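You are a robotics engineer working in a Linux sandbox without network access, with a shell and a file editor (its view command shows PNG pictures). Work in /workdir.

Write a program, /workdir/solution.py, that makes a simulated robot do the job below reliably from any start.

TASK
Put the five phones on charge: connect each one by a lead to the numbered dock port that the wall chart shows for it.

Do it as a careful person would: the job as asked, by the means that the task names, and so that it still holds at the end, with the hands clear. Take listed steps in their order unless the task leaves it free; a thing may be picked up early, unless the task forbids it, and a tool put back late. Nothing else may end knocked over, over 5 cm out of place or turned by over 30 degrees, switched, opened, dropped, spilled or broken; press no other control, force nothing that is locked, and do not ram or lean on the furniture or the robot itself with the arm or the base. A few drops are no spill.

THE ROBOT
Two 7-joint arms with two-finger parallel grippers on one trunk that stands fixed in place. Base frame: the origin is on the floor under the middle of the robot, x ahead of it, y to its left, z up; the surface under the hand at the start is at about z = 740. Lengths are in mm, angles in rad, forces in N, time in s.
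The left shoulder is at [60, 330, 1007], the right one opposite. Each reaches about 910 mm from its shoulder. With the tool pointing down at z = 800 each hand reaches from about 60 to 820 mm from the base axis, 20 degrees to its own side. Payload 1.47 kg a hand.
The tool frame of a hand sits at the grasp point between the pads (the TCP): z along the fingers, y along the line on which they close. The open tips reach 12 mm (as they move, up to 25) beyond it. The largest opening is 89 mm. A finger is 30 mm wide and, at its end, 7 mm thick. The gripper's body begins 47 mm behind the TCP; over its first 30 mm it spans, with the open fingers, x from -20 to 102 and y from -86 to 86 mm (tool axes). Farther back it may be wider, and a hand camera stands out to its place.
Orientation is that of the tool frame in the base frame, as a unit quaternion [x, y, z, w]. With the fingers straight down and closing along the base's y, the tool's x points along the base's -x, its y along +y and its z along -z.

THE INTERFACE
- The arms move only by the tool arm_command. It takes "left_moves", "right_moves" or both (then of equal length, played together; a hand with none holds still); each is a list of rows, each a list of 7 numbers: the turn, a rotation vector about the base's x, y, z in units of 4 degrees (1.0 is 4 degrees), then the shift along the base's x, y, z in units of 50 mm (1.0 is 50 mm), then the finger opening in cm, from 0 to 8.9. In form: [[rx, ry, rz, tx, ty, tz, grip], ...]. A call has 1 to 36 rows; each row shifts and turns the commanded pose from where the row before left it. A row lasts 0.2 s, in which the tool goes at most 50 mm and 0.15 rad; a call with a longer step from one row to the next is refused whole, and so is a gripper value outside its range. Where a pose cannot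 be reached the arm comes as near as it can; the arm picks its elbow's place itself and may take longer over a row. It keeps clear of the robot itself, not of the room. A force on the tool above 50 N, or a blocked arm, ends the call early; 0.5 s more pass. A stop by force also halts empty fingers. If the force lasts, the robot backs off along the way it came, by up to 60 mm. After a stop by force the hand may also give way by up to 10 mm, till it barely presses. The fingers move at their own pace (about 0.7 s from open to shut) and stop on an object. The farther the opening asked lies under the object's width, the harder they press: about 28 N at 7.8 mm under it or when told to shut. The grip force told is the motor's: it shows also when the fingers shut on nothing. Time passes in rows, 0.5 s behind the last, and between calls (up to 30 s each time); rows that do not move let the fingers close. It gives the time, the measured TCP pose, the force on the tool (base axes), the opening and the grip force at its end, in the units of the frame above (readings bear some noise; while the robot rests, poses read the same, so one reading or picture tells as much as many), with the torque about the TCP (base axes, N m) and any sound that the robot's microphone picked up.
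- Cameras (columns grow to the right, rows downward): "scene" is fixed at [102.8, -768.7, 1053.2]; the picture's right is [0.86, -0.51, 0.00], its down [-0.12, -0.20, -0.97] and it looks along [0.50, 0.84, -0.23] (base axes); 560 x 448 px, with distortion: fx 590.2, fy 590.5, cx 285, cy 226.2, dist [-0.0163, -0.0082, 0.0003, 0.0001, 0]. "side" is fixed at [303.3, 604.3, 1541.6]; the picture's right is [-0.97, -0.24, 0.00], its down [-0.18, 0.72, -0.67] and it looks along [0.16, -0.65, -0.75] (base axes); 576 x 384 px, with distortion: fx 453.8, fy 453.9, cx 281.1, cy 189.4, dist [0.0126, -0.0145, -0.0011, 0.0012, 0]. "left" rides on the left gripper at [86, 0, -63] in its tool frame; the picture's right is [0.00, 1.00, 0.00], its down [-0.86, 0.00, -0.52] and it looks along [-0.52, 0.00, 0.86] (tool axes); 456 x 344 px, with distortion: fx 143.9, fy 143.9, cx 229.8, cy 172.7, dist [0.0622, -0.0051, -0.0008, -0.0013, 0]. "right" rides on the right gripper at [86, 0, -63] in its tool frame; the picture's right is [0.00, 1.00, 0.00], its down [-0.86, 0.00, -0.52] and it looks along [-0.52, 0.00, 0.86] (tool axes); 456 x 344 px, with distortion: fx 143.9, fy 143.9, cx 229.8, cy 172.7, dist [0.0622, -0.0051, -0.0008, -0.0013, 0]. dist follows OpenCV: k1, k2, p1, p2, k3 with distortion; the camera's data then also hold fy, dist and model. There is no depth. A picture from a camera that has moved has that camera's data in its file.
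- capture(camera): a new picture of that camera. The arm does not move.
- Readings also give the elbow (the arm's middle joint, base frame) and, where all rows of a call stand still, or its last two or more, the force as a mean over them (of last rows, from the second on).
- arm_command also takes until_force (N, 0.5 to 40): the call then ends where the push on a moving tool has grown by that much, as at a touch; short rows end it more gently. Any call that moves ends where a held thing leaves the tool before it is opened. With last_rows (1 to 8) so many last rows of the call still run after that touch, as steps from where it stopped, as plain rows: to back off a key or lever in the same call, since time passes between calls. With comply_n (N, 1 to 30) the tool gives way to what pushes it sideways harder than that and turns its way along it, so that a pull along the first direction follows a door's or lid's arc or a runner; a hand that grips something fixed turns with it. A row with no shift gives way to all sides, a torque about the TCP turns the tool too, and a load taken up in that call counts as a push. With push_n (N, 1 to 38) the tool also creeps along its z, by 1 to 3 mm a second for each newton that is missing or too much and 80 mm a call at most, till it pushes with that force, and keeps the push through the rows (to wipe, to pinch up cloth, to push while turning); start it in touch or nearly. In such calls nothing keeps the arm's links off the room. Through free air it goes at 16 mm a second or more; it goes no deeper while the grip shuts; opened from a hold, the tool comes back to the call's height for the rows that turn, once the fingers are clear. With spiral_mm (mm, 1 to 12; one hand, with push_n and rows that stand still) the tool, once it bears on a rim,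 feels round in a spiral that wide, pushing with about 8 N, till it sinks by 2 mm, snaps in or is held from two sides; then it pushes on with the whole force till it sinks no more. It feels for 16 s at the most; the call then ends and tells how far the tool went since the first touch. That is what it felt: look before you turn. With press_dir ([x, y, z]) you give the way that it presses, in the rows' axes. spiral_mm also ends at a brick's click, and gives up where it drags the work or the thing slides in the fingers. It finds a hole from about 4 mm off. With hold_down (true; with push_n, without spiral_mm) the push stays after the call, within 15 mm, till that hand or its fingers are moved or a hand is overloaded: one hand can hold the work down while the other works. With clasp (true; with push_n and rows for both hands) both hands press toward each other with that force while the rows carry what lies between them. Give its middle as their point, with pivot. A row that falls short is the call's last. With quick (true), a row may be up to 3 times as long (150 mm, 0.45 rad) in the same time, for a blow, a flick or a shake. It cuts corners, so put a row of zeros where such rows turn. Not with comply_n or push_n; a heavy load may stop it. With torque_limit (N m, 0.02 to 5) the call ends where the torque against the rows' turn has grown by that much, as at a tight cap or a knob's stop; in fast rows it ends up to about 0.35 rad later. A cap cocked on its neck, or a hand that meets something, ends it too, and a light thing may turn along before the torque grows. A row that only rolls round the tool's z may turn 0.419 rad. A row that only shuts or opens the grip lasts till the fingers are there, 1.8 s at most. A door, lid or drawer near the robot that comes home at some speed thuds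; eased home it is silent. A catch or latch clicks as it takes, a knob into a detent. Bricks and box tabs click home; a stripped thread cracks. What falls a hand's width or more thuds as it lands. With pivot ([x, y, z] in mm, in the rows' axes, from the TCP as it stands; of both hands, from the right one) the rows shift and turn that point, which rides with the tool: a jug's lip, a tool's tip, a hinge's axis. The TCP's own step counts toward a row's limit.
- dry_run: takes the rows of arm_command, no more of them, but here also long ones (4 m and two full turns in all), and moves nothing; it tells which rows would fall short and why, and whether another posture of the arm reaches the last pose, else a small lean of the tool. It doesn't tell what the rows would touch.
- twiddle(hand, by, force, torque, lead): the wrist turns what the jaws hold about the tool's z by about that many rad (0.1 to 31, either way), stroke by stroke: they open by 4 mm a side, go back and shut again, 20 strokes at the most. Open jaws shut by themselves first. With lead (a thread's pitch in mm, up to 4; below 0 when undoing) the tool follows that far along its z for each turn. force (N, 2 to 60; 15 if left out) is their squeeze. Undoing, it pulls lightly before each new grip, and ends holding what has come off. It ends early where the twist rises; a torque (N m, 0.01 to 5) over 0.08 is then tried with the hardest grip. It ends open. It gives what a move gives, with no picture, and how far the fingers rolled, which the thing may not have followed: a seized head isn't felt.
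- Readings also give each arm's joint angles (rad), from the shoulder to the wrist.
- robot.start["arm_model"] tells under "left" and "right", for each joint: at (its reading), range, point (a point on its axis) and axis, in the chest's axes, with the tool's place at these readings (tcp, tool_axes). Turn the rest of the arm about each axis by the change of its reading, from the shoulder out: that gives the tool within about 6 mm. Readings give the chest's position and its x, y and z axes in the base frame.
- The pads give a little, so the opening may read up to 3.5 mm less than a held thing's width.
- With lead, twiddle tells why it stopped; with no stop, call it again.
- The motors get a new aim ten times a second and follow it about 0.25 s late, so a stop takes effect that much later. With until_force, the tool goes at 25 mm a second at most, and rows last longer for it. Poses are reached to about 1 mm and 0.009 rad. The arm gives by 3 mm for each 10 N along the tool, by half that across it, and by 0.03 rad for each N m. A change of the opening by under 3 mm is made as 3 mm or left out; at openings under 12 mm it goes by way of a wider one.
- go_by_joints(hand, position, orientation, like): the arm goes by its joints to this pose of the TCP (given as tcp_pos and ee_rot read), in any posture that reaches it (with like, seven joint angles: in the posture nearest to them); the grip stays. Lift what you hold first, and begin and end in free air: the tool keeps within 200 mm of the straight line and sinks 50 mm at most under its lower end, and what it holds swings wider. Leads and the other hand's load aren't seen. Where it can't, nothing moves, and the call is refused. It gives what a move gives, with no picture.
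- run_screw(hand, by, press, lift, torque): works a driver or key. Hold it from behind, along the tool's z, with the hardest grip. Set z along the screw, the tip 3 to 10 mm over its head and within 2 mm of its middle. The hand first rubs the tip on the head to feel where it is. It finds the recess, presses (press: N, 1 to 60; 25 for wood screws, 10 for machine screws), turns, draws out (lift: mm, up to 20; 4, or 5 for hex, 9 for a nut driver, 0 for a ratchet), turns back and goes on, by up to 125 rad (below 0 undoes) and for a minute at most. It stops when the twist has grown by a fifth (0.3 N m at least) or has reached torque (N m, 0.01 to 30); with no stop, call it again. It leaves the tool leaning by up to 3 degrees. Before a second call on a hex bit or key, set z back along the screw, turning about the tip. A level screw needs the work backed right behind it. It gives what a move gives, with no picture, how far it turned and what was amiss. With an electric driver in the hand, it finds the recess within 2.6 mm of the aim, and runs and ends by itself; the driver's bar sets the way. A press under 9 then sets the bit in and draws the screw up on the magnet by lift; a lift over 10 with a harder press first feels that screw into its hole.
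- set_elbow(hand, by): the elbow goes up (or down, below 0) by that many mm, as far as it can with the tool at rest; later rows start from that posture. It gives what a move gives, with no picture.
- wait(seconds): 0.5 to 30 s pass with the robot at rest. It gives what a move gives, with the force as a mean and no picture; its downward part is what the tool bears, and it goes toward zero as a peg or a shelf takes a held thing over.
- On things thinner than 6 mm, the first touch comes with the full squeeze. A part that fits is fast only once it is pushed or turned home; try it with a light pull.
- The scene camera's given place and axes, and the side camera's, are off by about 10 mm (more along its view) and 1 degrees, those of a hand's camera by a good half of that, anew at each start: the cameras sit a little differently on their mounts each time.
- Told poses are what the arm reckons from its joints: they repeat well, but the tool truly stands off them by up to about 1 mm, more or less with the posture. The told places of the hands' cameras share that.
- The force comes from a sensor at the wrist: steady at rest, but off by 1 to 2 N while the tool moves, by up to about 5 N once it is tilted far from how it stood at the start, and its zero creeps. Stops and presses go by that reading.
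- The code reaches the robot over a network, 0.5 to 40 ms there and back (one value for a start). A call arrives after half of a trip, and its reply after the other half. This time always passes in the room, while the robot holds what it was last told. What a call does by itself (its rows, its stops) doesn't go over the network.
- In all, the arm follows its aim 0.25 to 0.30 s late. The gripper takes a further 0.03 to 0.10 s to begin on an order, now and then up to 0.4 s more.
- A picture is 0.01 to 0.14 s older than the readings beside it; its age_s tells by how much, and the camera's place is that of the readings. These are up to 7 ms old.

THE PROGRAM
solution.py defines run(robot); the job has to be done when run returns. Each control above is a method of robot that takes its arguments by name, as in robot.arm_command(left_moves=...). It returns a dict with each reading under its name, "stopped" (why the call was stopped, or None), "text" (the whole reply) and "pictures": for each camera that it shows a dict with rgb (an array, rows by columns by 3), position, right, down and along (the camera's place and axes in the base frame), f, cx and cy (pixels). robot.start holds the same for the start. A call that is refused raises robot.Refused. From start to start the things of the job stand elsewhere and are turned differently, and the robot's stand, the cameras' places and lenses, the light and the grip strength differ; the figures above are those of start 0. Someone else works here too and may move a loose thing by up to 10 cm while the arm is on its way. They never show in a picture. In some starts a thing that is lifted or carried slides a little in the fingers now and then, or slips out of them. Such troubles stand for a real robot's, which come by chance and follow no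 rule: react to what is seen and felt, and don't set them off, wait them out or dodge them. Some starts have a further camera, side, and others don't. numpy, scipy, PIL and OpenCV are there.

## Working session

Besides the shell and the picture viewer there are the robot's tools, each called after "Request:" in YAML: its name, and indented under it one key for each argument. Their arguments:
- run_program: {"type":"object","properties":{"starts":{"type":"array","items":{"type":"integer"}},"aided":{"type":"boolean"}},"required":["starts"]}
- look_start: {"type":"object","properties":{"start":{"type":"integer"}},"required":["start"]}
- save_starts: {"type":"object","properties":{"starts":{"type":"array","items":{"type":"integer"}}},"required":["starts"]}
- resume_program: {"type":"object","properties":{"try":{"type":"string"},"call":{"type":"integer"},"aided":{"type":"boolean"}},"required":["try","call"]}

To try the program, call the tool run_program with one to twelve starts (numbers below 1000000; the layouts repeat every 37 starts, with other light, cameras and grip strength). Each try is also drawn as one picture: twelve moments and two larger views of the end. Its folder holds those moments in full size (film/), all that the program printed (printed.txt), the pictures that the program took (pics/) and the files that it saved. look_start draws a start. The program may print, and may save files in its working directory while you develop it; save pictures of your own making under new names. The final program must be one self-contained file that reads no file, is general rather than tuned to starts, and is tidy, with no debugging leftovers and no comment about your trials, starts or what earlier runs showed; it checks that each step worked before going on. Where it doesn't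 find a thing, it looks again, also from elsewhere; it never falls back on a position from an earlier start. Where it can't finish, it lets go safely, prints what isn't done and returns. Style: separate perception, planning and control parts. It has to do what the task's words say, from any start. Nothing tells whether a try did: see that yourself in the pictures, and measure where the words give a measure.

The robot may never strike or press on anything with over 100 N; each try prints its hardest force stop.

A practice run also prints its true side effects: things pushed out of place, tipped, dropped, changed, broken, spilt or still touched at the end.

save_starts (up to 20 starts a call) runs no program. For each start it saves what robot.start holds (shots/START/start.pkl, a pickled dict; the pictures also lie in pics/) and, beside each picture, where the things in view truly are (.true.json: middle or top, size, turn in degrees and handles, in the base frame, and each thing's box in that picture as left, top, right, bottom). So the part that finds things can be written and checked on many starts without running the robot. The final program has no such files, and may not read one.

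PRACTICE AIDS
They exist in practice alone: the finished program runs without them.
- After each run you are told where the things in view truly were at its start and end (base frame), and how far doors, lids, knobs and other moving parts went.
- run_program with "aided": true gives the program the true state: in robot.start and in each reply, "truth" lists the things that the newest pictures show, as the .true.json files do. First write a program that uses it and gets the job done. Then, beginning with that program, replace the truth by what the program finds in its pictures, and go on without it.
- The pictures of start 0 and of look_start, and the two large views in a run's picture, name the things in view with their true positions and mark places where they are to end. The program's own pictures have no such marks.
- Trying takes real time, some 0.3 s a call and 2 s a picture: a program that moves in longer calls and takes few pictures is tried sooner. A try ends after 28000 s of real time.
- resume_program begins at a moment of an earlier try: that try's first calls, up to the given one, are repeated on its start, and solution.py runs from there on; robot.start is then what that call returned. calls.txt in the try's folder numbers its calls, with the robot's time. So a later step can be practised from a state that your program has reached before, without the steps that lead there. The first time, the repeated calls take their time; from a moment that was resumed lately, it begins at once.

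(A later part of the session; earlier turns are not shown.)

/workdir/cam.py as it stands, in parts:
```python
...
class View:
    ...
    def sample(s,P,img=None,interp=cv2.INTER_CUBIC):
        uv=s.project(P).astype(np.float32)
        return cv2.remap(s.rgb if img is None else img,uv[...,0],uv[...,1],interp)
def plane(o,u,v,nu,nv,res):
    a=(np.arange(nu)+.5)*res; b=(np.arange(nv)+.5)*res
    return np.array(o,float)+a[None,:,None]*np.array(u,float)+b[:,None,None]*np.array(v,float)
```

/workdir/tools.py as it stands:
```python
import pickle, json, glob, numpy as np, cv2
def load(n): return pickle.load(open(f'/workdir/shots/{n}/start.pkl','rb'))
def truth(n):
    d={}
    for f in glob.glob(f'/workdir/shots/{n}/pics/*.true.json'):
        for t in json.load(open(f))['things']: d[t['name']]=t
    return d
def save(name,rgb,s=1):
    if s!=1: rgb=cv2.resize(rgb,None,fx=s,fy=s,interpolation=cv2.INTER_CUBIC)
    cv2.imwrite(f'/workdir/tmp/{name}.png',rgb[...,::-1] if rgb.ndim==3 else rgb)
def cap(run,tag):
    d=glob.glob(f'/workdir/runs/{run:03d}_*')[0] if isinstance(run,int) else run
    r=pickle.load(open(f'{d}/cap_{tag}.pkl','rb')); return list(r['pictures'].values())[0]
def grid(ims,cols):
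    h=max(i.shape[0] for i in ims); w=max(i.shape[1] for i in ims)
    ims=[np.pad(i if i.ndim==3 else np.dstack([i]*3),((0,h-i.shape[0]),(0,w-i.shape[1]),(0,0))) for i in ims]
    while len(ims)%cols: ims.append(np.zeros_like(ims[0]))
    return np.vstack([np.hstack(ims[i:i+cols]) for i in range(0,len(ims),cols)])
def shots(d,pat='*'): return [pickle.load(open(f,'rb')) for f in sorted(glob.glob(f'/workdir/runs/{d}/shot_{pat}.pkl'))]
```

View /workdir/start0/pics/000_scene.png

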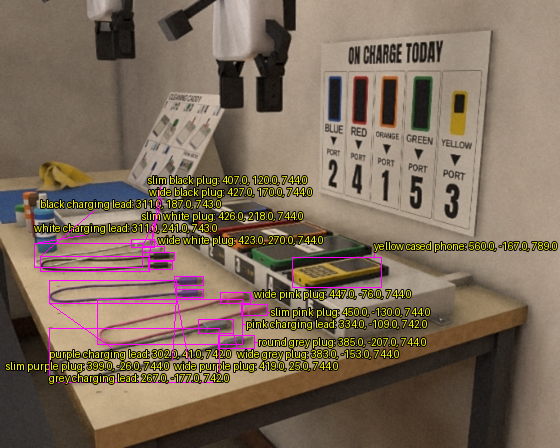

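View /workdir/start0/pics/000_side.png

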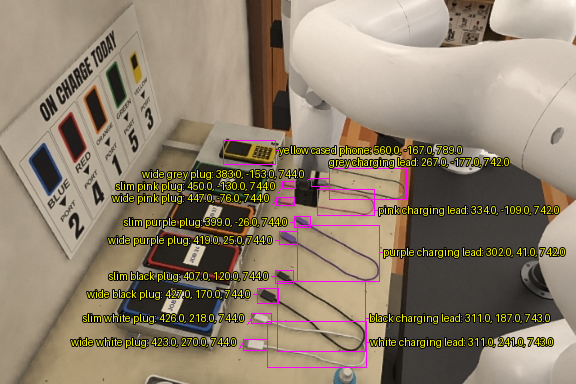

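```bash
cd /workdir; ls runs/009_start0 | head -30; python -c "
from tools import *
s=load(0); print([k for k in s]); import pprint; pprint.pprint(s['arm_model']); print(s['text'][:1500])
t=truth(0)
for k,v in t.items(): print(k,{a:b for a,b in v.items() if a not in('name','box')})
"
```

```text
calls.txt
film
film.png
log.txt
pics
printed.txt
shot_001_left_cal0.pkl
shot_002_left_cal1.pkl
shot_003_left_cal2.pkl
shot_004_left_cal3.pkl
shot_005_left_cal4.pkl
shot_006_right_cal0.pkl
shot_007_right_cal1.pkl
shot_008_right_cal2.pkl
shot_009_right_cal3.pkl
shot_010_right_cal4.pkl
shot_011_left_survey.pkl
shot_012_right_survey.pkl
shot_013_scene_survey.pkl
shot_014_right_hover.pkl
shot_015_right_low.pkl
shot_016_right_grip.pkl
shot_017_right_lift.pkl
shot_018_right_pre.pkl
shot_019_right_seated.pkl
shot_020_right_after.pkl
shot_021_left_survey.pkl
shot_022_right_survey.pkl
shot_023_scene_survey.pkl
shot_024_left_hover.pkl
['stopped', 'text', 'time_s', 'left_tcp_pos', 'left_ee_rot', 'left_contact_force', 'left_wrist_torque', 'left_width', 'left_grasp_force', 'left_joint angles', 'left_elbow', 'right_tcp_pos', 'right_ee_rot', 'right_contact_force', 'right_wrist_torque', 'right_width', 'right_grasp_force', 'right_joint angles', 'right_elbow', 'chest position', 'chest axes', 'pictures', 'arm_model']
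{'left': {'at': [1.07512,
                 -0.47909,
                 -0.4105,
                 2.11028,
                 -0.18343,
                 1.47637,
                 -2.41798],
          'axis': [[0.0, 0.0, -1.0],
                   [0.8796, 0.4757, 0.0],
                   [0.2193, -0.4055, -0.8874],
                   [0.6382, 0.7476, -0.1839],
                   [-0.7459, 0.6596, 0.0931],
                   [0.6623, 0.7493, -0.0024],
                   [0.0007, 0.0026, 1.0]],
          'point': [[60.0, 330.0, 0.0],
                    [60.0, 330.0, 0.0],
                    [-4.2, 448.8, 260.0],
                    [34.5, 421.2, 282.2],
                    [304.8, 201.3, 326.2],
                    [304.8, 201.3, 326.2],
                    [361.6, 150.7, 229.2]],
          'range': [[-3.05433, 3.05433],
                    [-2.02458, 2.05949],
                    [-3.05433, 3.05433],
                    [-0.05236, 3.15905],
                    [-3.05433, 3.05433],
                    [-1.65806, 3.10669],
                    [-3.05433, 3.05433]],
          'slides': [False, False, False, False, False, False, False],
          'tcp': [361.5, 150.4, 79.4],
          'tool_axes': [[-1.0, 0.0003, 0.0007],
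                        [0.0003, 1.0, -0.0026],
                        [-0.0007, -0.0026, -1.0]]},
 'right': {'at': [1.45508,
                  -0.2981,
                  -0.88593,
                  2.06874,
                  -0.23981,
                  1.27357,
                  -2.47837],
           'axis': [[0.0, 0.0, 1.0],
                    [-0.9933, 0.1155, 0.0],
                    [-0.0339, -0.2917, 0.9559],
                    [-0.5428, 0.8085, 0.2274],
                    [0.7534, 0.5884, -0.2934],
                    [-0.6154, 0.7882, 0.0004],
                    [-0.0006, 0.0, -1.0]],
           'point': [[60.0, -330.0, 0.0],
                     [60.0, -330.0, 0.0],
                     [50.1, -415.5, 280.1],
                     [94.1, -388.6, 289.8],
                     [380.9, -188.0, 261.3],
                     [380.9, -188.0, 261.3],
                     [440.8, -141.3, 164.3]],
           'range': [[-3.05433, 3.05433],
                     [-2.02458, 2.05949],
                     [-3.05433, 3.05433],
                     [-0.05236, 3.15905],
                     [-3.05433, 3.05433],
                     [-1.65806, 3.10669],
                     [-3.05433, 3.05433]],
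           'slides': [False, False, False, False, False, False, False],
           'tcp': [440.7, -141.3, 14.5],
           'tool_axes': [[-1.0, 0.0003, 0.0006],
                         [0.0003, 1.0, 0.0],
                         [-0.0006, 0.0, -1.0]]}}
time_s: 0.0
left_tcp_pos: [361.5, 150.6, 1086.5]
left_ee_rot: [0.0, 1.0, -0.001, 0.0]
left_contact_force: [0.0, 0.0, 0.0]
left_wrist_torque: [0.0, 0.0, 0.0]
left_width: 88.8
left_grasp_force: 0.0
left_joint angles: [1.075, -0.48, -0.41, 2.11, -0.183, 1.477, -2.417]
left_elbow: [34.0, 421.0, 1288.9]
right_tcp_pos: [440.6, -141.2, 1021.6]
right_ee_rot: [0.0, 1.0, 0.0, 0.0]
right_contact_force: [0.0, 0.0, 0.0]
right_wrist_torque: [0.0, 0.0, 0.0]
right_width: 88.8
right_grasp_force: 0.1
right_joint angles: [1.456, -0.298, -0.887, 2.068, -0.239, 1.274, -2.478]
right_elbow: [94.0, -388.9, 1297.3]
chest position: [-0.3, 0.1, 1006.8]
chest axes: [[1.0, 0.0004, 0.0], [-0.0004, 1.0, 0.0], [0.0, 0.0, 1.0]]
white charging lead {'centre': [311.0, 241.0, 743.0], 'corners': [[235.0, 258.0, 742.0], [238.0, 217.0, 742.0], [408.0, 221.0, 744.0], [402.0, 269.0, 744.0]], 'top_z': 745.0}
wide white plug {'centre': [423.0, 270.0, 744.0], 'size': [16.0, 9.0, 44.0], 'yaw': -85.0, 'tilt': 90, 'foot_top_z': [740.0, 749.0]}
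slim white plug {'centre': [426.0, 218.0, 744.0], 'size': [12.0, 8.0, 38.0], 'yaw': -97.0, 'tilt': 90, 'foot_top_z': [740.0, 748.0]}
black charging lead {'centre': [311.0, 187.0, 743.0], 'corners': [[236.0, 199.0, 745.0], [390.0, 127.0, 744.0], [407.0, 176.0, 745.0], [252.0, 238.0, 744.0]], 'top_z': 745.0}
wide black plug {'centre': [427.0, 170.0, 744.0], 'size': [16.0, 9.0, 44.0], 'yaw': -106.0, 'tilt': 90, 'foot_top_z': [740.0, 749.0]}
slim black plug {'centre': [407.0, 120.0, 744.0], 'size': [12.0, 8.0, 38.0], 'yaw': -110.0, 'tilt': 90, 'foot_top_z': [740.0, 748.0]}
purple charging lead {'centre': [302.0, 41.0, 742.0], 'corners': [[225.0, 49.0, 742.0], [382.0, -19.0, 744.0], [399.0, 32.0, 744.0], [239.0, 84.0, 742.0]], 'top_z': 744.0}
wide purple plug {'centre': [419.0, 25.0, 744.0], 'size': [16.0, 9.0, 44.0], 'yaw': -111.0, 'tilt': 90, 'foot_top_z': [740.0, 749.0]}
slim purple plug {'centre': [399.0, -26.0, 744.0], 'size': [12.0, 8.0, 38.0], 'yaw': -111.0, 'tilt': 90, 'foot_top_z': [740.0, 748.0]}
pink charging lead {'centre': [334.0, -109.0, 742.0], 'corners': [[259.0, -89.0, 742.0], [261.0, -134.0, 742.0], [432.0, -131.0, 744.0], [426.0, -77.0, 744.0]], 'top_z': 744.0}
wide pink plug {'centre': [447.0, -76.0, 744.0], 'size': [16.0, 9.0, 44.0], 'yaw': -87.0, 'tilt': 90, 'foot_top_z': [740.0, 749.0]}
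slim pink plug {'centre': [450.0, -130.0, 744.0], 'size': [12.0, 8.0, 38.0], 'yaw': -87.0, 'tilt': 90, 'foot_top_z': [740.0, 748.0]}
grey charging lead {'centre': [267.0, -177.0, 742.0], 'corners': [[189.0, -193.0, 742.0], [363.0, -207.0, 744.0], [362.0, -153.0, 744.0], [193.0, -153.0, 742.0]], 'top_z': 744.0}
wide grey plug {'centre': [383.0, -153.0, 744.0], 'size': [16.0, 9.0, 44.0], 'yaw': -91.0, 'tilt': 90, 'foot_top_z': [740.0, 749.0]}
round grey plug {'centre': [385.0, -207.0, 744.0], 'size': [9.0, 9.0, 46.0], 'yaw': -91.0, 'tilt': 90, 'foot_top_z': [740.0, 749.0]}
yellow cased phone {'centre': [560.0, -167.0, 789.0], 'size': [52.0, 120.0, 14.0], 'yaw': -90.0, 'tilt': 0, 'foot_top_z': [782.0, 796.0]}
```

```bash
cd /workdir; cat > tmp/v.py <<'E'
from tools import *; from cam import *
m0=np.load('tmp/m0.npy')
S=shots('009_start7','*_survey')
sc=[s['pic']['rgb'] for s in S if s['cam']=='scene']
print(len(sc))
save('a',grid([sc[i] for i in (0,2,4,6,8,len(sc)-1)],3))
E
PYTHONPATH=. python tmp/v.py; grep -E "JOB|PUSH|BADGRIP|LOST" runs/009_start7/log.txt | cut -c1-200
```

```text
JOB wide purple plug [446.0, 23.0, 744.0] 6.0 90 [740.0, 749.0] [ 498. -115.  759.]
PUSH wide purple plug 0 0 True depth 8.8 [-9.1  1.   2.2] [ 8.8 -0.3  0.5]
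JOB slim purple plug [451.0, -7.0, 744.0] 32.0 90 [740.0, 748.0] [500.  145.  788.7]
BADGRIP
JOB wide black plug [411.0, 156.0, 744.0] 15.0 90 [740.0, 749.0] [498. 197. 759.]
BADGRIP
JOB slim black plug [425.0, 104.0, 744.0] 15.0 90 [740.0, 748.0] [500.   41.  788.7]
BADGRIP
JOB wide white plug [439.0, 267.0, 744.0] 1.0 90 [740.0, 749.0] [498.  93. 759.]
BADGRIP
JOB slim white plug [439.0, 213.0, 744.0] 1.0 90 [740.0, 748.0] [500.  249.  788.7]
PUSH slim white plug 0 0 True depth 6.9 [-15.1   0.1   0.8] [6.9 0.3 0.7]
JOB wide pink plug [450.0, -67.0, 744.0] -6.0 90 [740.0, 749.0] [ 498. -219.  759.]
BADGRIP
JOB slim pink plug [440.0, -119.0, 744.0] -12.0 90 [740.0, 748.0] [500.  -63.  788.7]
PUSH slim pink plug 0 0 True depth 6.6 [-26.5  -1.5   3.1] [ 6.6 -0.2  0.6]
JOB wide grey plug [436.0, -188.0, 744.0] -31.0 90 [740.0, 749.0] [498. -11. 759.]
PUSH wide grey plug 0 0 True depth 7.6 [-17.2   0.   -0.1] [ 7.6 -0.1  1.2]
JOB round grey plug [411.0, -236.0, 744.0] -46.0 90 [740.0, 749.0] [ 500.  -167.   788.7]
PUSH round grey plug 0 0 True depth 13.5 [-16.4  -0.    0.8] [13.5 -0.2  0.4]Traceback (most recent call last):
  File "/workdir/tmp/v.py", line 1, in <module>
    from tools import *; from cam import *
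    ^^^^^^^^^^^^^^^^^^^
  File "/workdir/tools.py", line 1, in <module>
    import pickle, json, glob, numpy as np, cv2
ModuleNotFoundError: No module named 'cv2'
```

View /workdir/tmp/a.png

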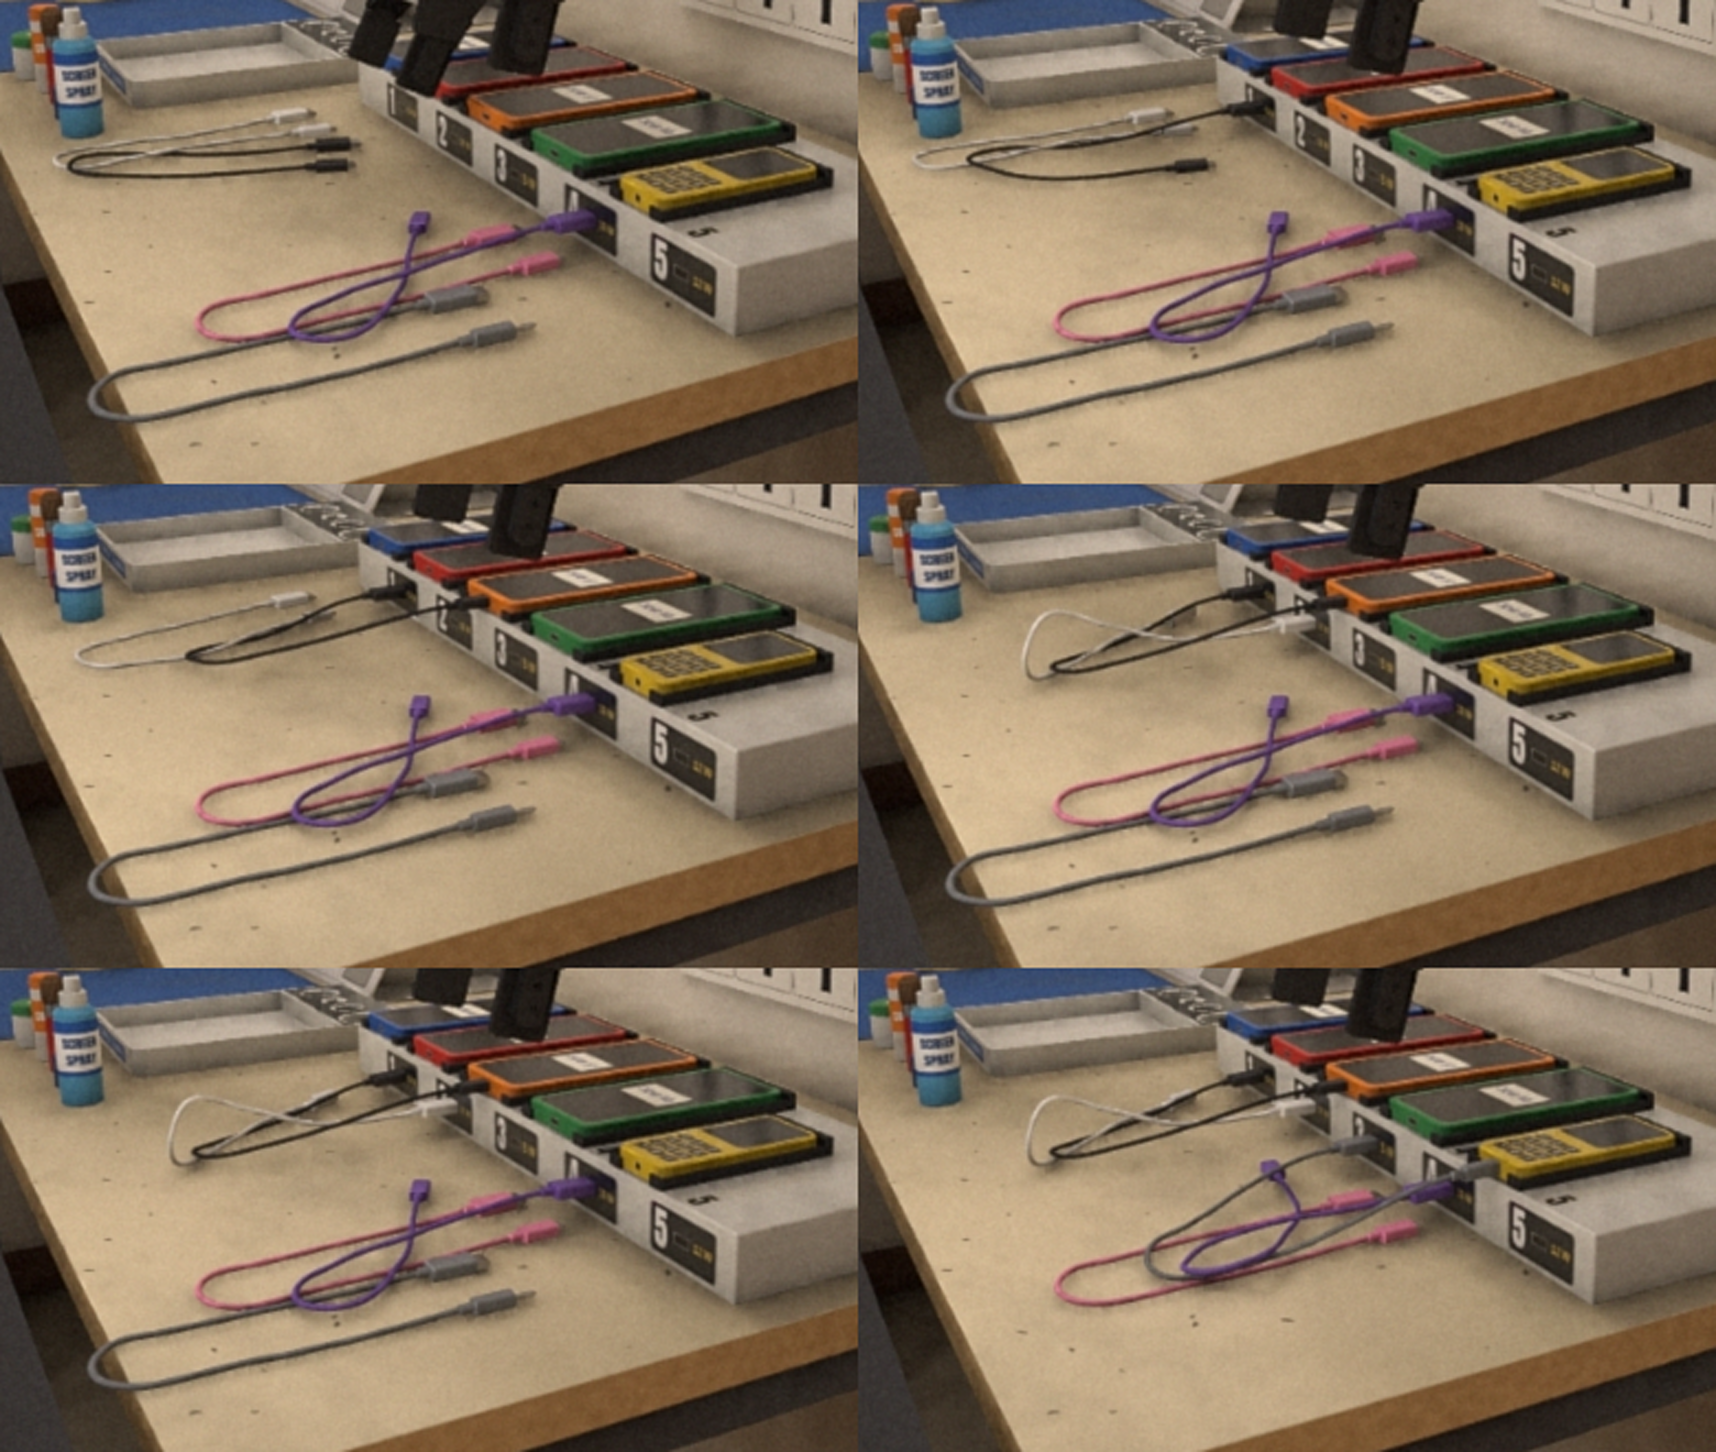

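```bash
cd /workdir; cat > lay.py <<'E'
from tools import *
REF={'yellow cased phone':(560,-167),'red cased phone':(582,145),'blue cased phone':(582,249),'screen spray':(262,317),'green cased phone':(582,-63),'orange cased phone':(582,41)}
def offset(t):
    for k in REF:
        if k in t: return np.round((np.array(t[k]['centre'][:2])-REF[k])/50)*50
COL={'white':(200,200,200),'black':(0,0,0),'purple':(130,50,190),'pink':(255,110,160),'grey':(110,110,110)}
E
python - <<'E'
from lay import *
ims=[]
for n in range(37):
    t=truth(n); o=offset(t); im=np.full((170,330,3),(255,245,220),np.uint8)
    if o is None: print(n,'no ref',list(t)); o=np.zeros(2)
    f=lambda p:(int((350-(p[1]-o[1]))/2),int((520-(p[0]-o[0]))/2))
    cv2.line(im,(0,11),(330,11),(0,0,0),1)
    for k in range(10): cv2.line(im,(int((350-249+52*k)/2),0),(int((350-249+52*k)/2),28),(255,0,0) if k%2==0 else (0,0,255),1)
    cv2.circle(im,f(np.array([262,317])+o),8,(0,200,255),-1); cv2.line(im,(0,152),(330,152),(150,100,0),1)
    for k,v in t.items():
        w=k.split()
        if w[-1]=='plug':
            a=np.radians(v['yaw']+90); u=np.array([np.cos(a),np.sin(a)]); c=np.array(v['centre'][:2])
            cv2.line(im,f(c-14*u),f(c+14*u),COL[w[1]],7 if w[0]=='wide' else 3)
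        if w[-1]=='lead':
            cv2.polylines(im,[np.array([f(p) for p in v['corners']])],True,COL[w[0]],1)
    cv2.putText(im,f'{n} {o}',(100,165),0,.4,(0,0,0),1); im[:,-1]=0; im[-1]=0
    ims.append(im)
save('a',grid(ims,5))
E
```

```text
(no output)
```

View /workdir/tmp/a.png

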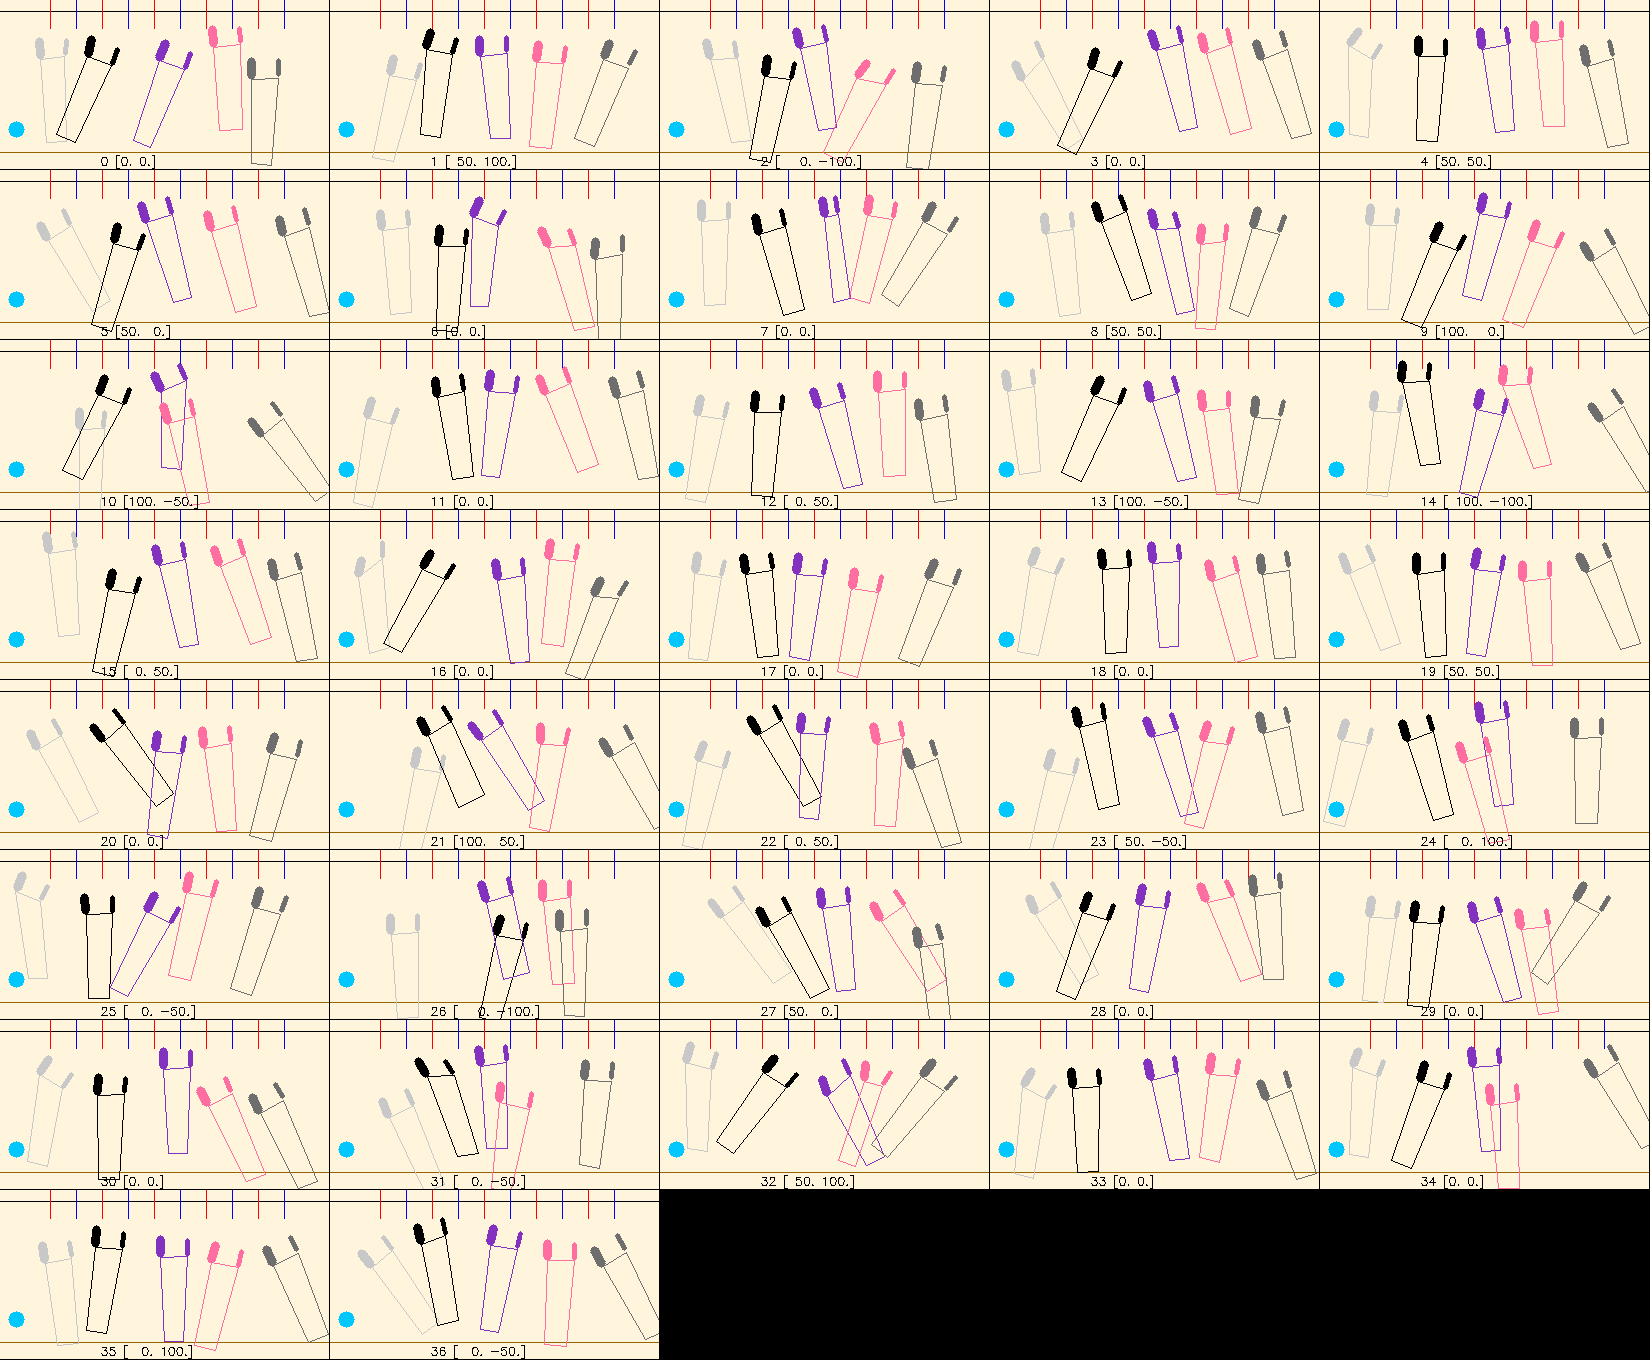

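```bash
cd /workdir; ls runs/009_start0/film runs/008_start0/film; python - <<'E'
from lay import *
fs=sorted(glob.glob('runs/008_start0/film/*.png'))
ims=[cv2.imread(f)[...,::-1] for f in fs]; print([i.shape for i in ims])
save('a',grid(ims[2:8],3))
for s in shots('009_start0'):
    if s['cam']!='scene' and s['tag'] in('cal0','cal3','grip','pre','survey'):
        c=s['cam']; st=s['state']; print(c,s['tag'],st[c+'_tcp_pos'],np.round(st[c+'_joint angles'],2),st[c+'_elbow'])
E
```

```text
runs/008_start0/film:
00_0s.png
01_22s.png
02_52s.png
03_73s.png
04_104s.png
05_130s.png
06_180s.png
07_224s.png
08_309s.png
09_382s.png
10_499s.png
11_535s.png

runs/009_start0/film:
00_0s.png
01_25s.png
02_44s.png
03_69s.png
04_90s.png
05_113s.png
06_135s.png
07_165s.png
08_205s.png
09_265s.png
10_308s.png
11_349s.png
[(400, 640, 3), (400, 640, 3), (400, 640, 3), (400, 640, 3), (400, 640, 3), (400, 640, 3), (400, 640, 3), (400, 640, 3), (400, 640, 3), (400, 640, 3), (400, 640, 3), (400, 640, 3)]
left cal0 [449.7, 199.6, 829.9] [ 1.08  0.05 -0.76  2.44  0.06  0.67 -2.86] [116.0, 301.1, 1297.8]
left cal3 [430.5, 159.5, 830.2] [ 1.18 -0.08 -0.77  2.61 -0.12  0.41 -3.06] [100.0, 330.0, 1302.0]
right cal0 [449.9, -120.1, 829.8] [ 1.53  0.25 -1.04  2.32  0.33  0.72 -2.9 ] [109.0, -232.8, 1284.0]
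right cal3 [430.4, -79.9, 830.9] [ 1.55  0.1  -0.94  2.47  0.11  0.45 -3.05] [102.9, -270.9, 1295.2]
left survey [400.3, 239.5, 900.6] [ 2.53  0.15 -2.33  2.32  0.17  1.19 -3.05] [74.9, 294.1, 1302.1]
right survey [400.7, -159.7, 900.1] [ 1.06 -0.03 -0.65  2.24  0.1   1.17 -2.78] [103.9, -316.9, 1301.1]
right grip [414.4, 26.3, 766.1] [ 1.21  0.47 -0.42  2.1   0.32  0.63 -2.21] [142.0, -174.1, 1247.0]
right pre [467.2, -114.9, 780.1] [ 0.99  0.34 -0.5   2.26  0.28  0.61 -2.86] [156.9, -227.0, 1268.8]
left survey [453.5, 100.5, 823.1] [ 2.8  -0.68 -2.22  1.83 -0.3   1.3  -2.42] [272.2, 360.1, 1213.9]
right survey [399.7, -159.7, 899.8] [ 0.95 -0.03 -0.54  2.24  0.1   1.17 -2.78] [102.9, -315.9, 1301.0]
left grip [463.8, -135.3, 776.0] [ 3.05 -1.5  -1.65  1.51 -1.31  1.36 -0.83] [355.9, 306.2, 1025.0]
left survey [398.8, 239.9, 900.4] [ 1.97 -1.44 -1.24  2.23 -1.02  1.85 -1.97] [218.1, 575.9, 1062.9]
right survey [399.9, -160.8, 899.8] [ 1.43 -0.06 -1.02  2.25  0.07  1.16 -2.75] [106.0, -325.1, 1301.0]
left grip [422.2, 171.6, 765.6] [ 2.08 -1.53 -1.57  2.4  -1.55  1.55 -2.08] [248.0, 559.8, 1017.9]
left pre [467.8, 197.0, 779.4] [ 2.08 -1.51 -1.54  2.27 -1.5   1.56 -1.93] [248.2, 560.1, 1027.1]
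left survey [400.0, 240.4, 900.2] [ 1.98 -1.44 -1.24  2.22 -1.02  1.86 -1.98] [220.0, 575.1, 1062.0]
right survey [401.1, -159.7, 900.0] [ 1.78 -0.13 -1.35  2.24 -0.01  1.16 -2.68] [116.0, -344.0, 1298.9]
left grip [403.5, 120.3, 765.5] [ 2.24 -1.49 -1.58  2.37 -1.52  1.51 -1.88] [281.9, 525.9, 1031.0]
left pre [474.0, 41.4, 809.3] [ 2.57 -1.42 -1.53  1.98 -1.42  1.55 -1.74] [332.1, 441.9, 1054.0]
left survey [399.2, 239.3, 900.0] [ 1.99 -1.48 -1.23  2.22 -1.03  1.88 -1.96] [223.0, 574.9, 1052.9]
right survey [399.1, -160.4, 900.2] [ 1.94 -0.41 -1.45  2.24 -0.28  1.2  -2.45] [149.1, -414.0, 1277.9]
left grip [418.1, 269.2, 765.6] [ 1.74 -1.61 -1.55  2.5  -1.57  1.62 -1.91] [162.9, 608.9, 997.1]
left pre [467.8, 93.7, 779.3] [ 2.4  -1.52 -1.54  2.12 -1.52  1.56 -1.76] [311.0, 490.0, 1024.1]
left survey [399.6, 239.6, 900.2] [ 2.01 -1.52 -1.21  2.22 -1.06  1.92 -1.94] [228.2, 574.0, 1041.1]
right survey [400.9, -160.3, 900.1] [ 2.   -0.59 -1.46  2.22 -0.44  1.26 -2.31] [174.1, -452.1, 1253.1]
right grip [431.6, 203.0, 780.5] [ 1.31  0.9  -0.5   1.36  0.45  1.    0.22] [151.0, -87.0, 1153.9]
left survey [381.6, 284.2, 899.9] [ 1.74 -1.41 -1.2   2.37 -1.01  1.79 -2.09] [155.9, 603.8, 1074.0]
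right survey [442.2, 186.9, 873.1] [ 1.28  0.76 -0.52  1.3   0.37  1.19  0.26] [151.9, -111.9, 1187.1]
right grip [439.2, -67.7, 774.7] [ 0.89  0.32 -0.28  2.26  0.16  0.58 -2.71] [160.1, -230.0, 1269.0]
left survey [380.3, 282.3, 903.5] [ 1.69 -1.31 -1.2   2.39 -0.96  1.7  -2.15] [142.3, 599.9, 1102.0]
right survey [399.9, -160.1, 900.4] [ 0.78 -0.03 -0.37  2.24  0.1   1.17 -2.79] [102.0, -315.0, 1300.9]
right grip [445.5, -130.5, 781.8] [ 0.82  0.23 -0.34  2.38  0.14  0.55 -2.82] [151.0, -257.2, 1281.0]
left survey [380.2, 281.9, 903.7] [ 1.71 -1.34 -1.2   2.38 -0.97  1.73 -2.13] [148.1, 601.0, 1092.9]
right survey [399.9, -159.9, 899.8] [ 0.79 -0.03 -0.38  2.24  0.1   1.17 -2.79] [102.9, -315.0, 1301.1]
right grip [378.6, -152.6, 769.5] [ 0.8   0.08 -0.28  2.63  0.05  0.43 -2.66] [121.8, -287.2, 1295.1]
right pre [467.6, -11.2, 783.6] [ 0.84  0.43 -0.18  2.05  0.13  0.66 -2.57] [180.9, -209.8, 1251.0]
left survey [379.6, 282.3, 904.2] [ 1.69 -1.31 -1.2   2.39 -0.95  1.7  -2.15] [141.0, 599.8, 1102.1]
right survey [399.7, -160.7, 900.4] [ 0.65 -0.03 -0.25  2.24  0.11  1.17 -2.79] [102.1, -314.0, 1301.0]
right grip [380.0, -203.2, 766.1] [ 0.64  0.04 -0.26  2.7   0.02  0.4  -2.37] [118.0, -304.0, 1298.1]
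right pre [466.2, -166.6, 810.1] [ 0.64  0.16 -0.26  2.36  0.07  0.63 -2.81] [145.7, -282.9, 1288.1]
left survey [379.2, 282.1, 904.2] [ 1.71 -1.34 -1.2   2.38 -0.97  1.73 -2.13] [147.1, 600.9, 1093.0]
right survey [399.8, -160.0, 900.1] [ 0.62 -0.03 -0.22  2.24  0.11  1.17 -2.79] [102.1, -313.9, 1300.8]
```

View /workdir/tmp/a.png

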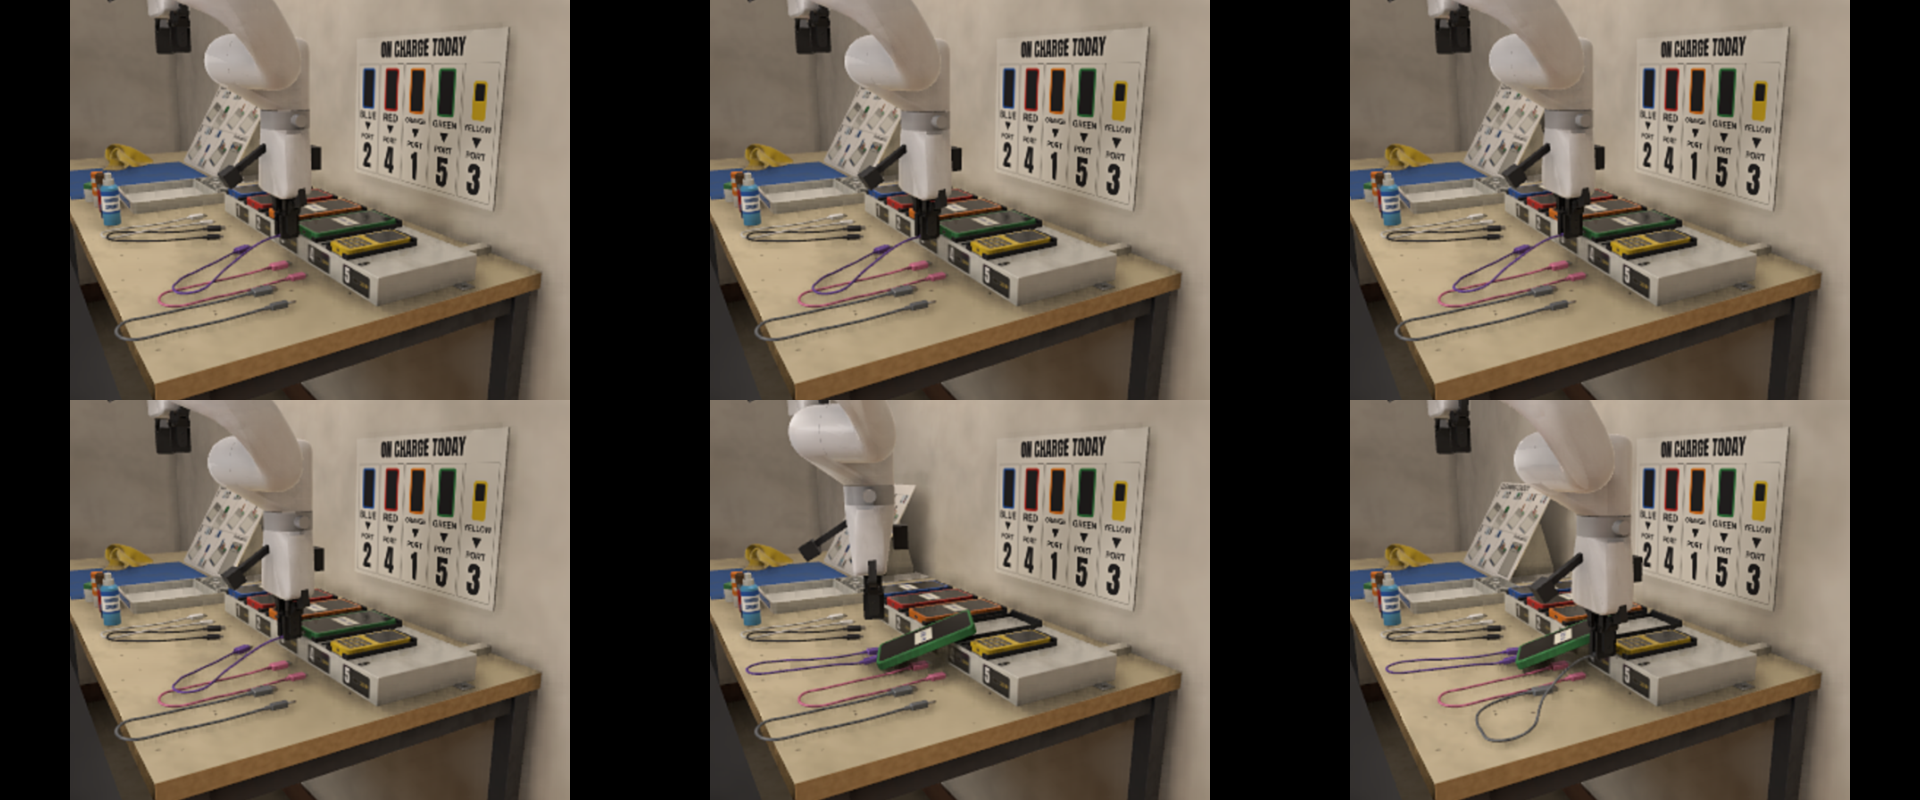

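```bash
cd /workdir; python - <<'E'
from lay import *; from cam import *
m0=np.load('tmp/m0.npy')
for t in 'abcdefgh':
    p=cap(3,t); print(t,np.round(p['position']),np.round(p['along'],2))
v=View(cap(3,'f'),m0)
im=v.sample(plane([750,350,1150],[0,-1,0],[0,0,-1],620,400,1)).copy()
for z in range(800,1150,50): cv2.putText(im,str(z),(0,1150-z),0,.35,(255,0,0))
for y in range(-250,350,50): cv2.putText(im,str(y),(350-y,395),0,.35,(255,0,0))
S=shots('009_start0','01[4-8]*')
save('a',grid([v.rgb,im]+[s['pic']['rgb'] for s in S if s['tag'] in('hover','low','grip','pre')],3))
E
```

```text
a [ 353. -130.  913.] [ 0.52 -0.   -0.86]
b [ 363. -114.  852.] [ 0.51 -0.   -0.86]
c [ 364. -115.  830.] [ 0.83  0.   -0.56]
d [ 415. -114.  880.] [ 0.78 -0.   -0.63]
e [ 415. -116.  853.] [ 0.99  0.01 -0.15]
f [433.  25. 962.] [ 0.99 -0.   -0.15]
g [409. -76. 868.] [ 0.19 -0.   -0.98]
h [ 378. -106.  863.] [-0.    0.51 -0.86]
```

View /workdir/tmp/a.png

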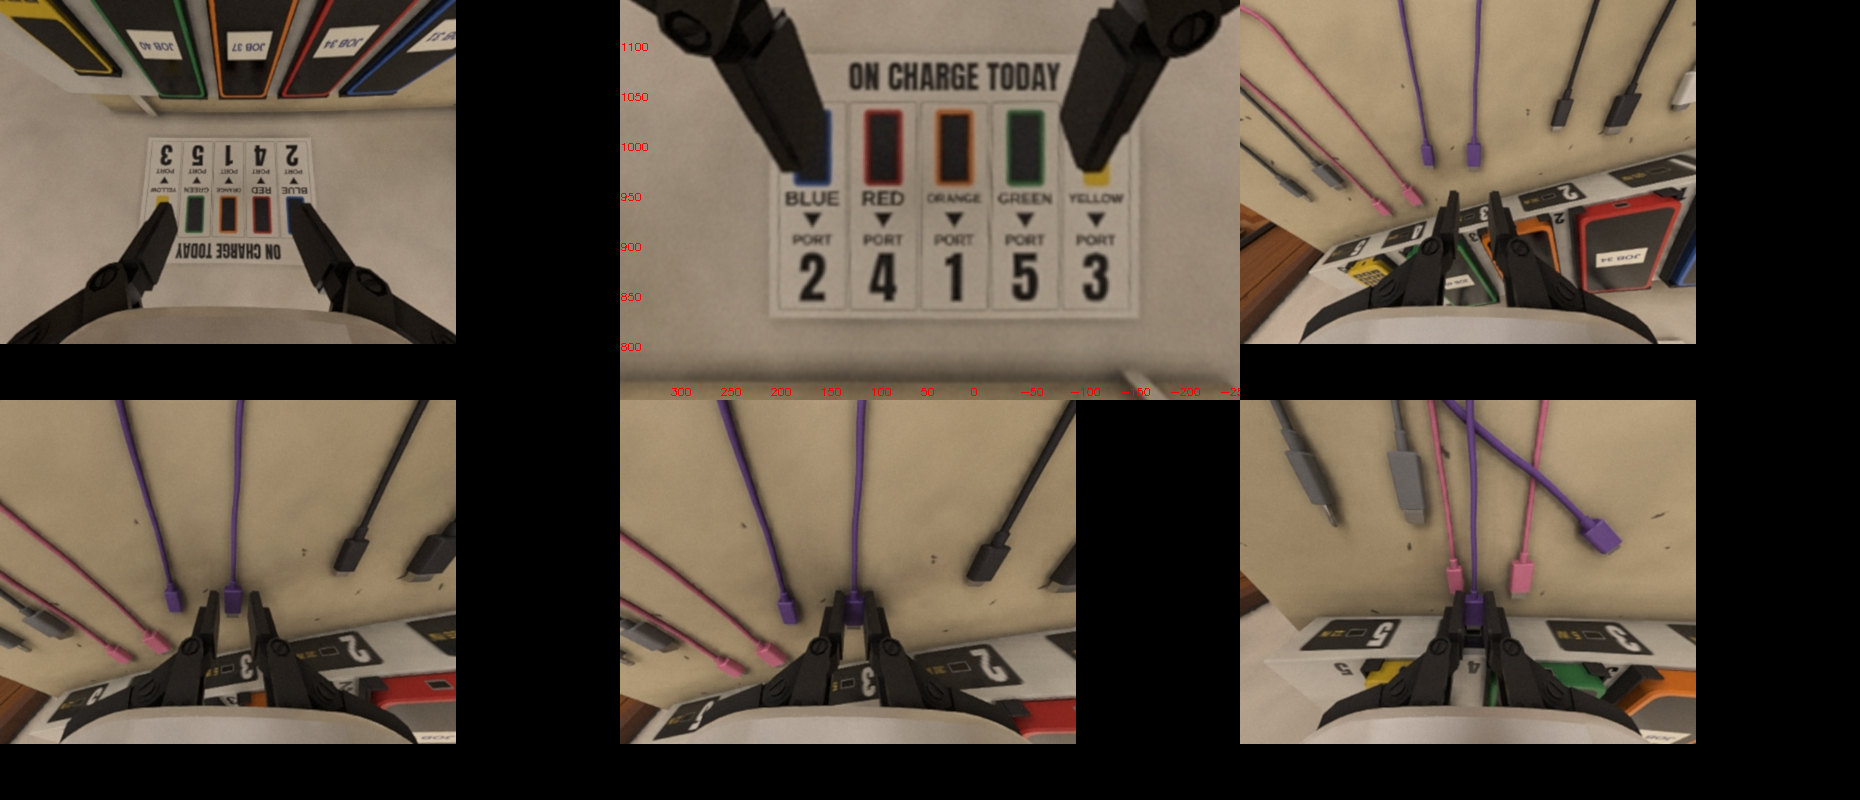

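```bash
cd /workdir; python - <<'E'
from lay import *; from cam import *
np.set_printoptions(suppress=True,linewidth=200)
for run in ('009_start0','009_start7'):
  for c in ('left','right'):
    D=[];A=[]
    for s in shots(run,f'*_{c}_*'):
        st=s['state'];p=s['pic']; R=Rot.from_quat(st[c+'_ee_rot']).as_matrix(); Rc=np.array([p['right'],p['down'],p['along']]).T
        D.append(np.r_[np.array(p['position'])-st[c+'_tcp_pos']-R@[86.3,0,-62.9]]); A.append(Rot.from_matrix(R.T@Rc).as_euler('xyz',degrees=True))
    D=np.array(D); print(run,c,len(D),np.median(D,0).round(2),(np.percentile(D,85,0)-np.percentile(D,15,0)).round(2),np.median(A,0).round(2),(np.percentile(A,85,0)-np.percentile(A,15,0)).round(2))
print({k:v for k,v in p.items() if k!='rgb'})
for n in range(0,8):
    s=load(n)
    o=[]
    for c in ('left','right'):
        p=s['pictures'][c]; R=Rot.from_quat(s[c+'_ee_rot']).as_matrix(); o+=list(np.array(p['position'])-s[c+'_tcp_pos']-R@[86.3,0,-62.9])
    print(n,np.round(o,1))
r=pickle.load(open('runs/003_start0/cap_a.pkl','rb')); print(list(r)); print(r['text'])
E
```

```text
009_start0 left 40 [-0.91  0.31  0.16] [0.26 0.34 0.42] [-31.09  -0.03  89.97] [0.07 0.06 0.1 ]
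009_start0 right 46 [-0.92  0.31 -0.61] [0.36 0.34 0.35] [-31.09  -0.03  89.99] [0.08 0.11 0.1 ]
009_start7 left 35 [0.06 1.19 0.16] [0.38 0.34 0.48] [-31.17  -0.05  90.01] [0.12 0.07 0.08]
009_start7 right 47 [ 0.02  1.17 -0.68] [0.35 0.31 0.36] [-31.18  -0.04  89.99] [0.09 0.1  0.13]
{'position': array([ 332.4, -159.4,  981.7]), 'right': array([-0.0019,  1.    ,  0.0032]), 'down': array([0.9604, 0.001 , 0.2785]), 'along': array([ 0.2785,  0.0036, -0.9604]), 'f': 143.9, 'cx': 229.8, 'cy': 172.7, 'fy': 143.9, 'dist': array([ 0.0622, -0.0051, -0.0008, -0.0013,  0.    ]), 'model': 'radial', 'age_s': 0.024}
0 [-1.   0.1  0.  -0.7  0.4 -0.6]
1 [ 0.3 -0.7  0.3  0.2 -0.9 -0.4]
2 [-1.  -0.8  0.2 -0.8 -0.5 -0.7]
3 [-0.1  1.   0.1 -0.4  1.  -0.5]
4 [-0.8 -0.2  0.4 -0.9 -0.  -0.4]
5 [-1.1  0.4  0.1 -0.9  0.4 -0.5]
6 [ 0.4  1.2  0.1  0.7  1.3 -0.7]
7 [-0.1  1.   0.2  0.3  0.9 -0.7]
['stopped', 'text', 'taken', 'truth', 'pictures']
taken
```

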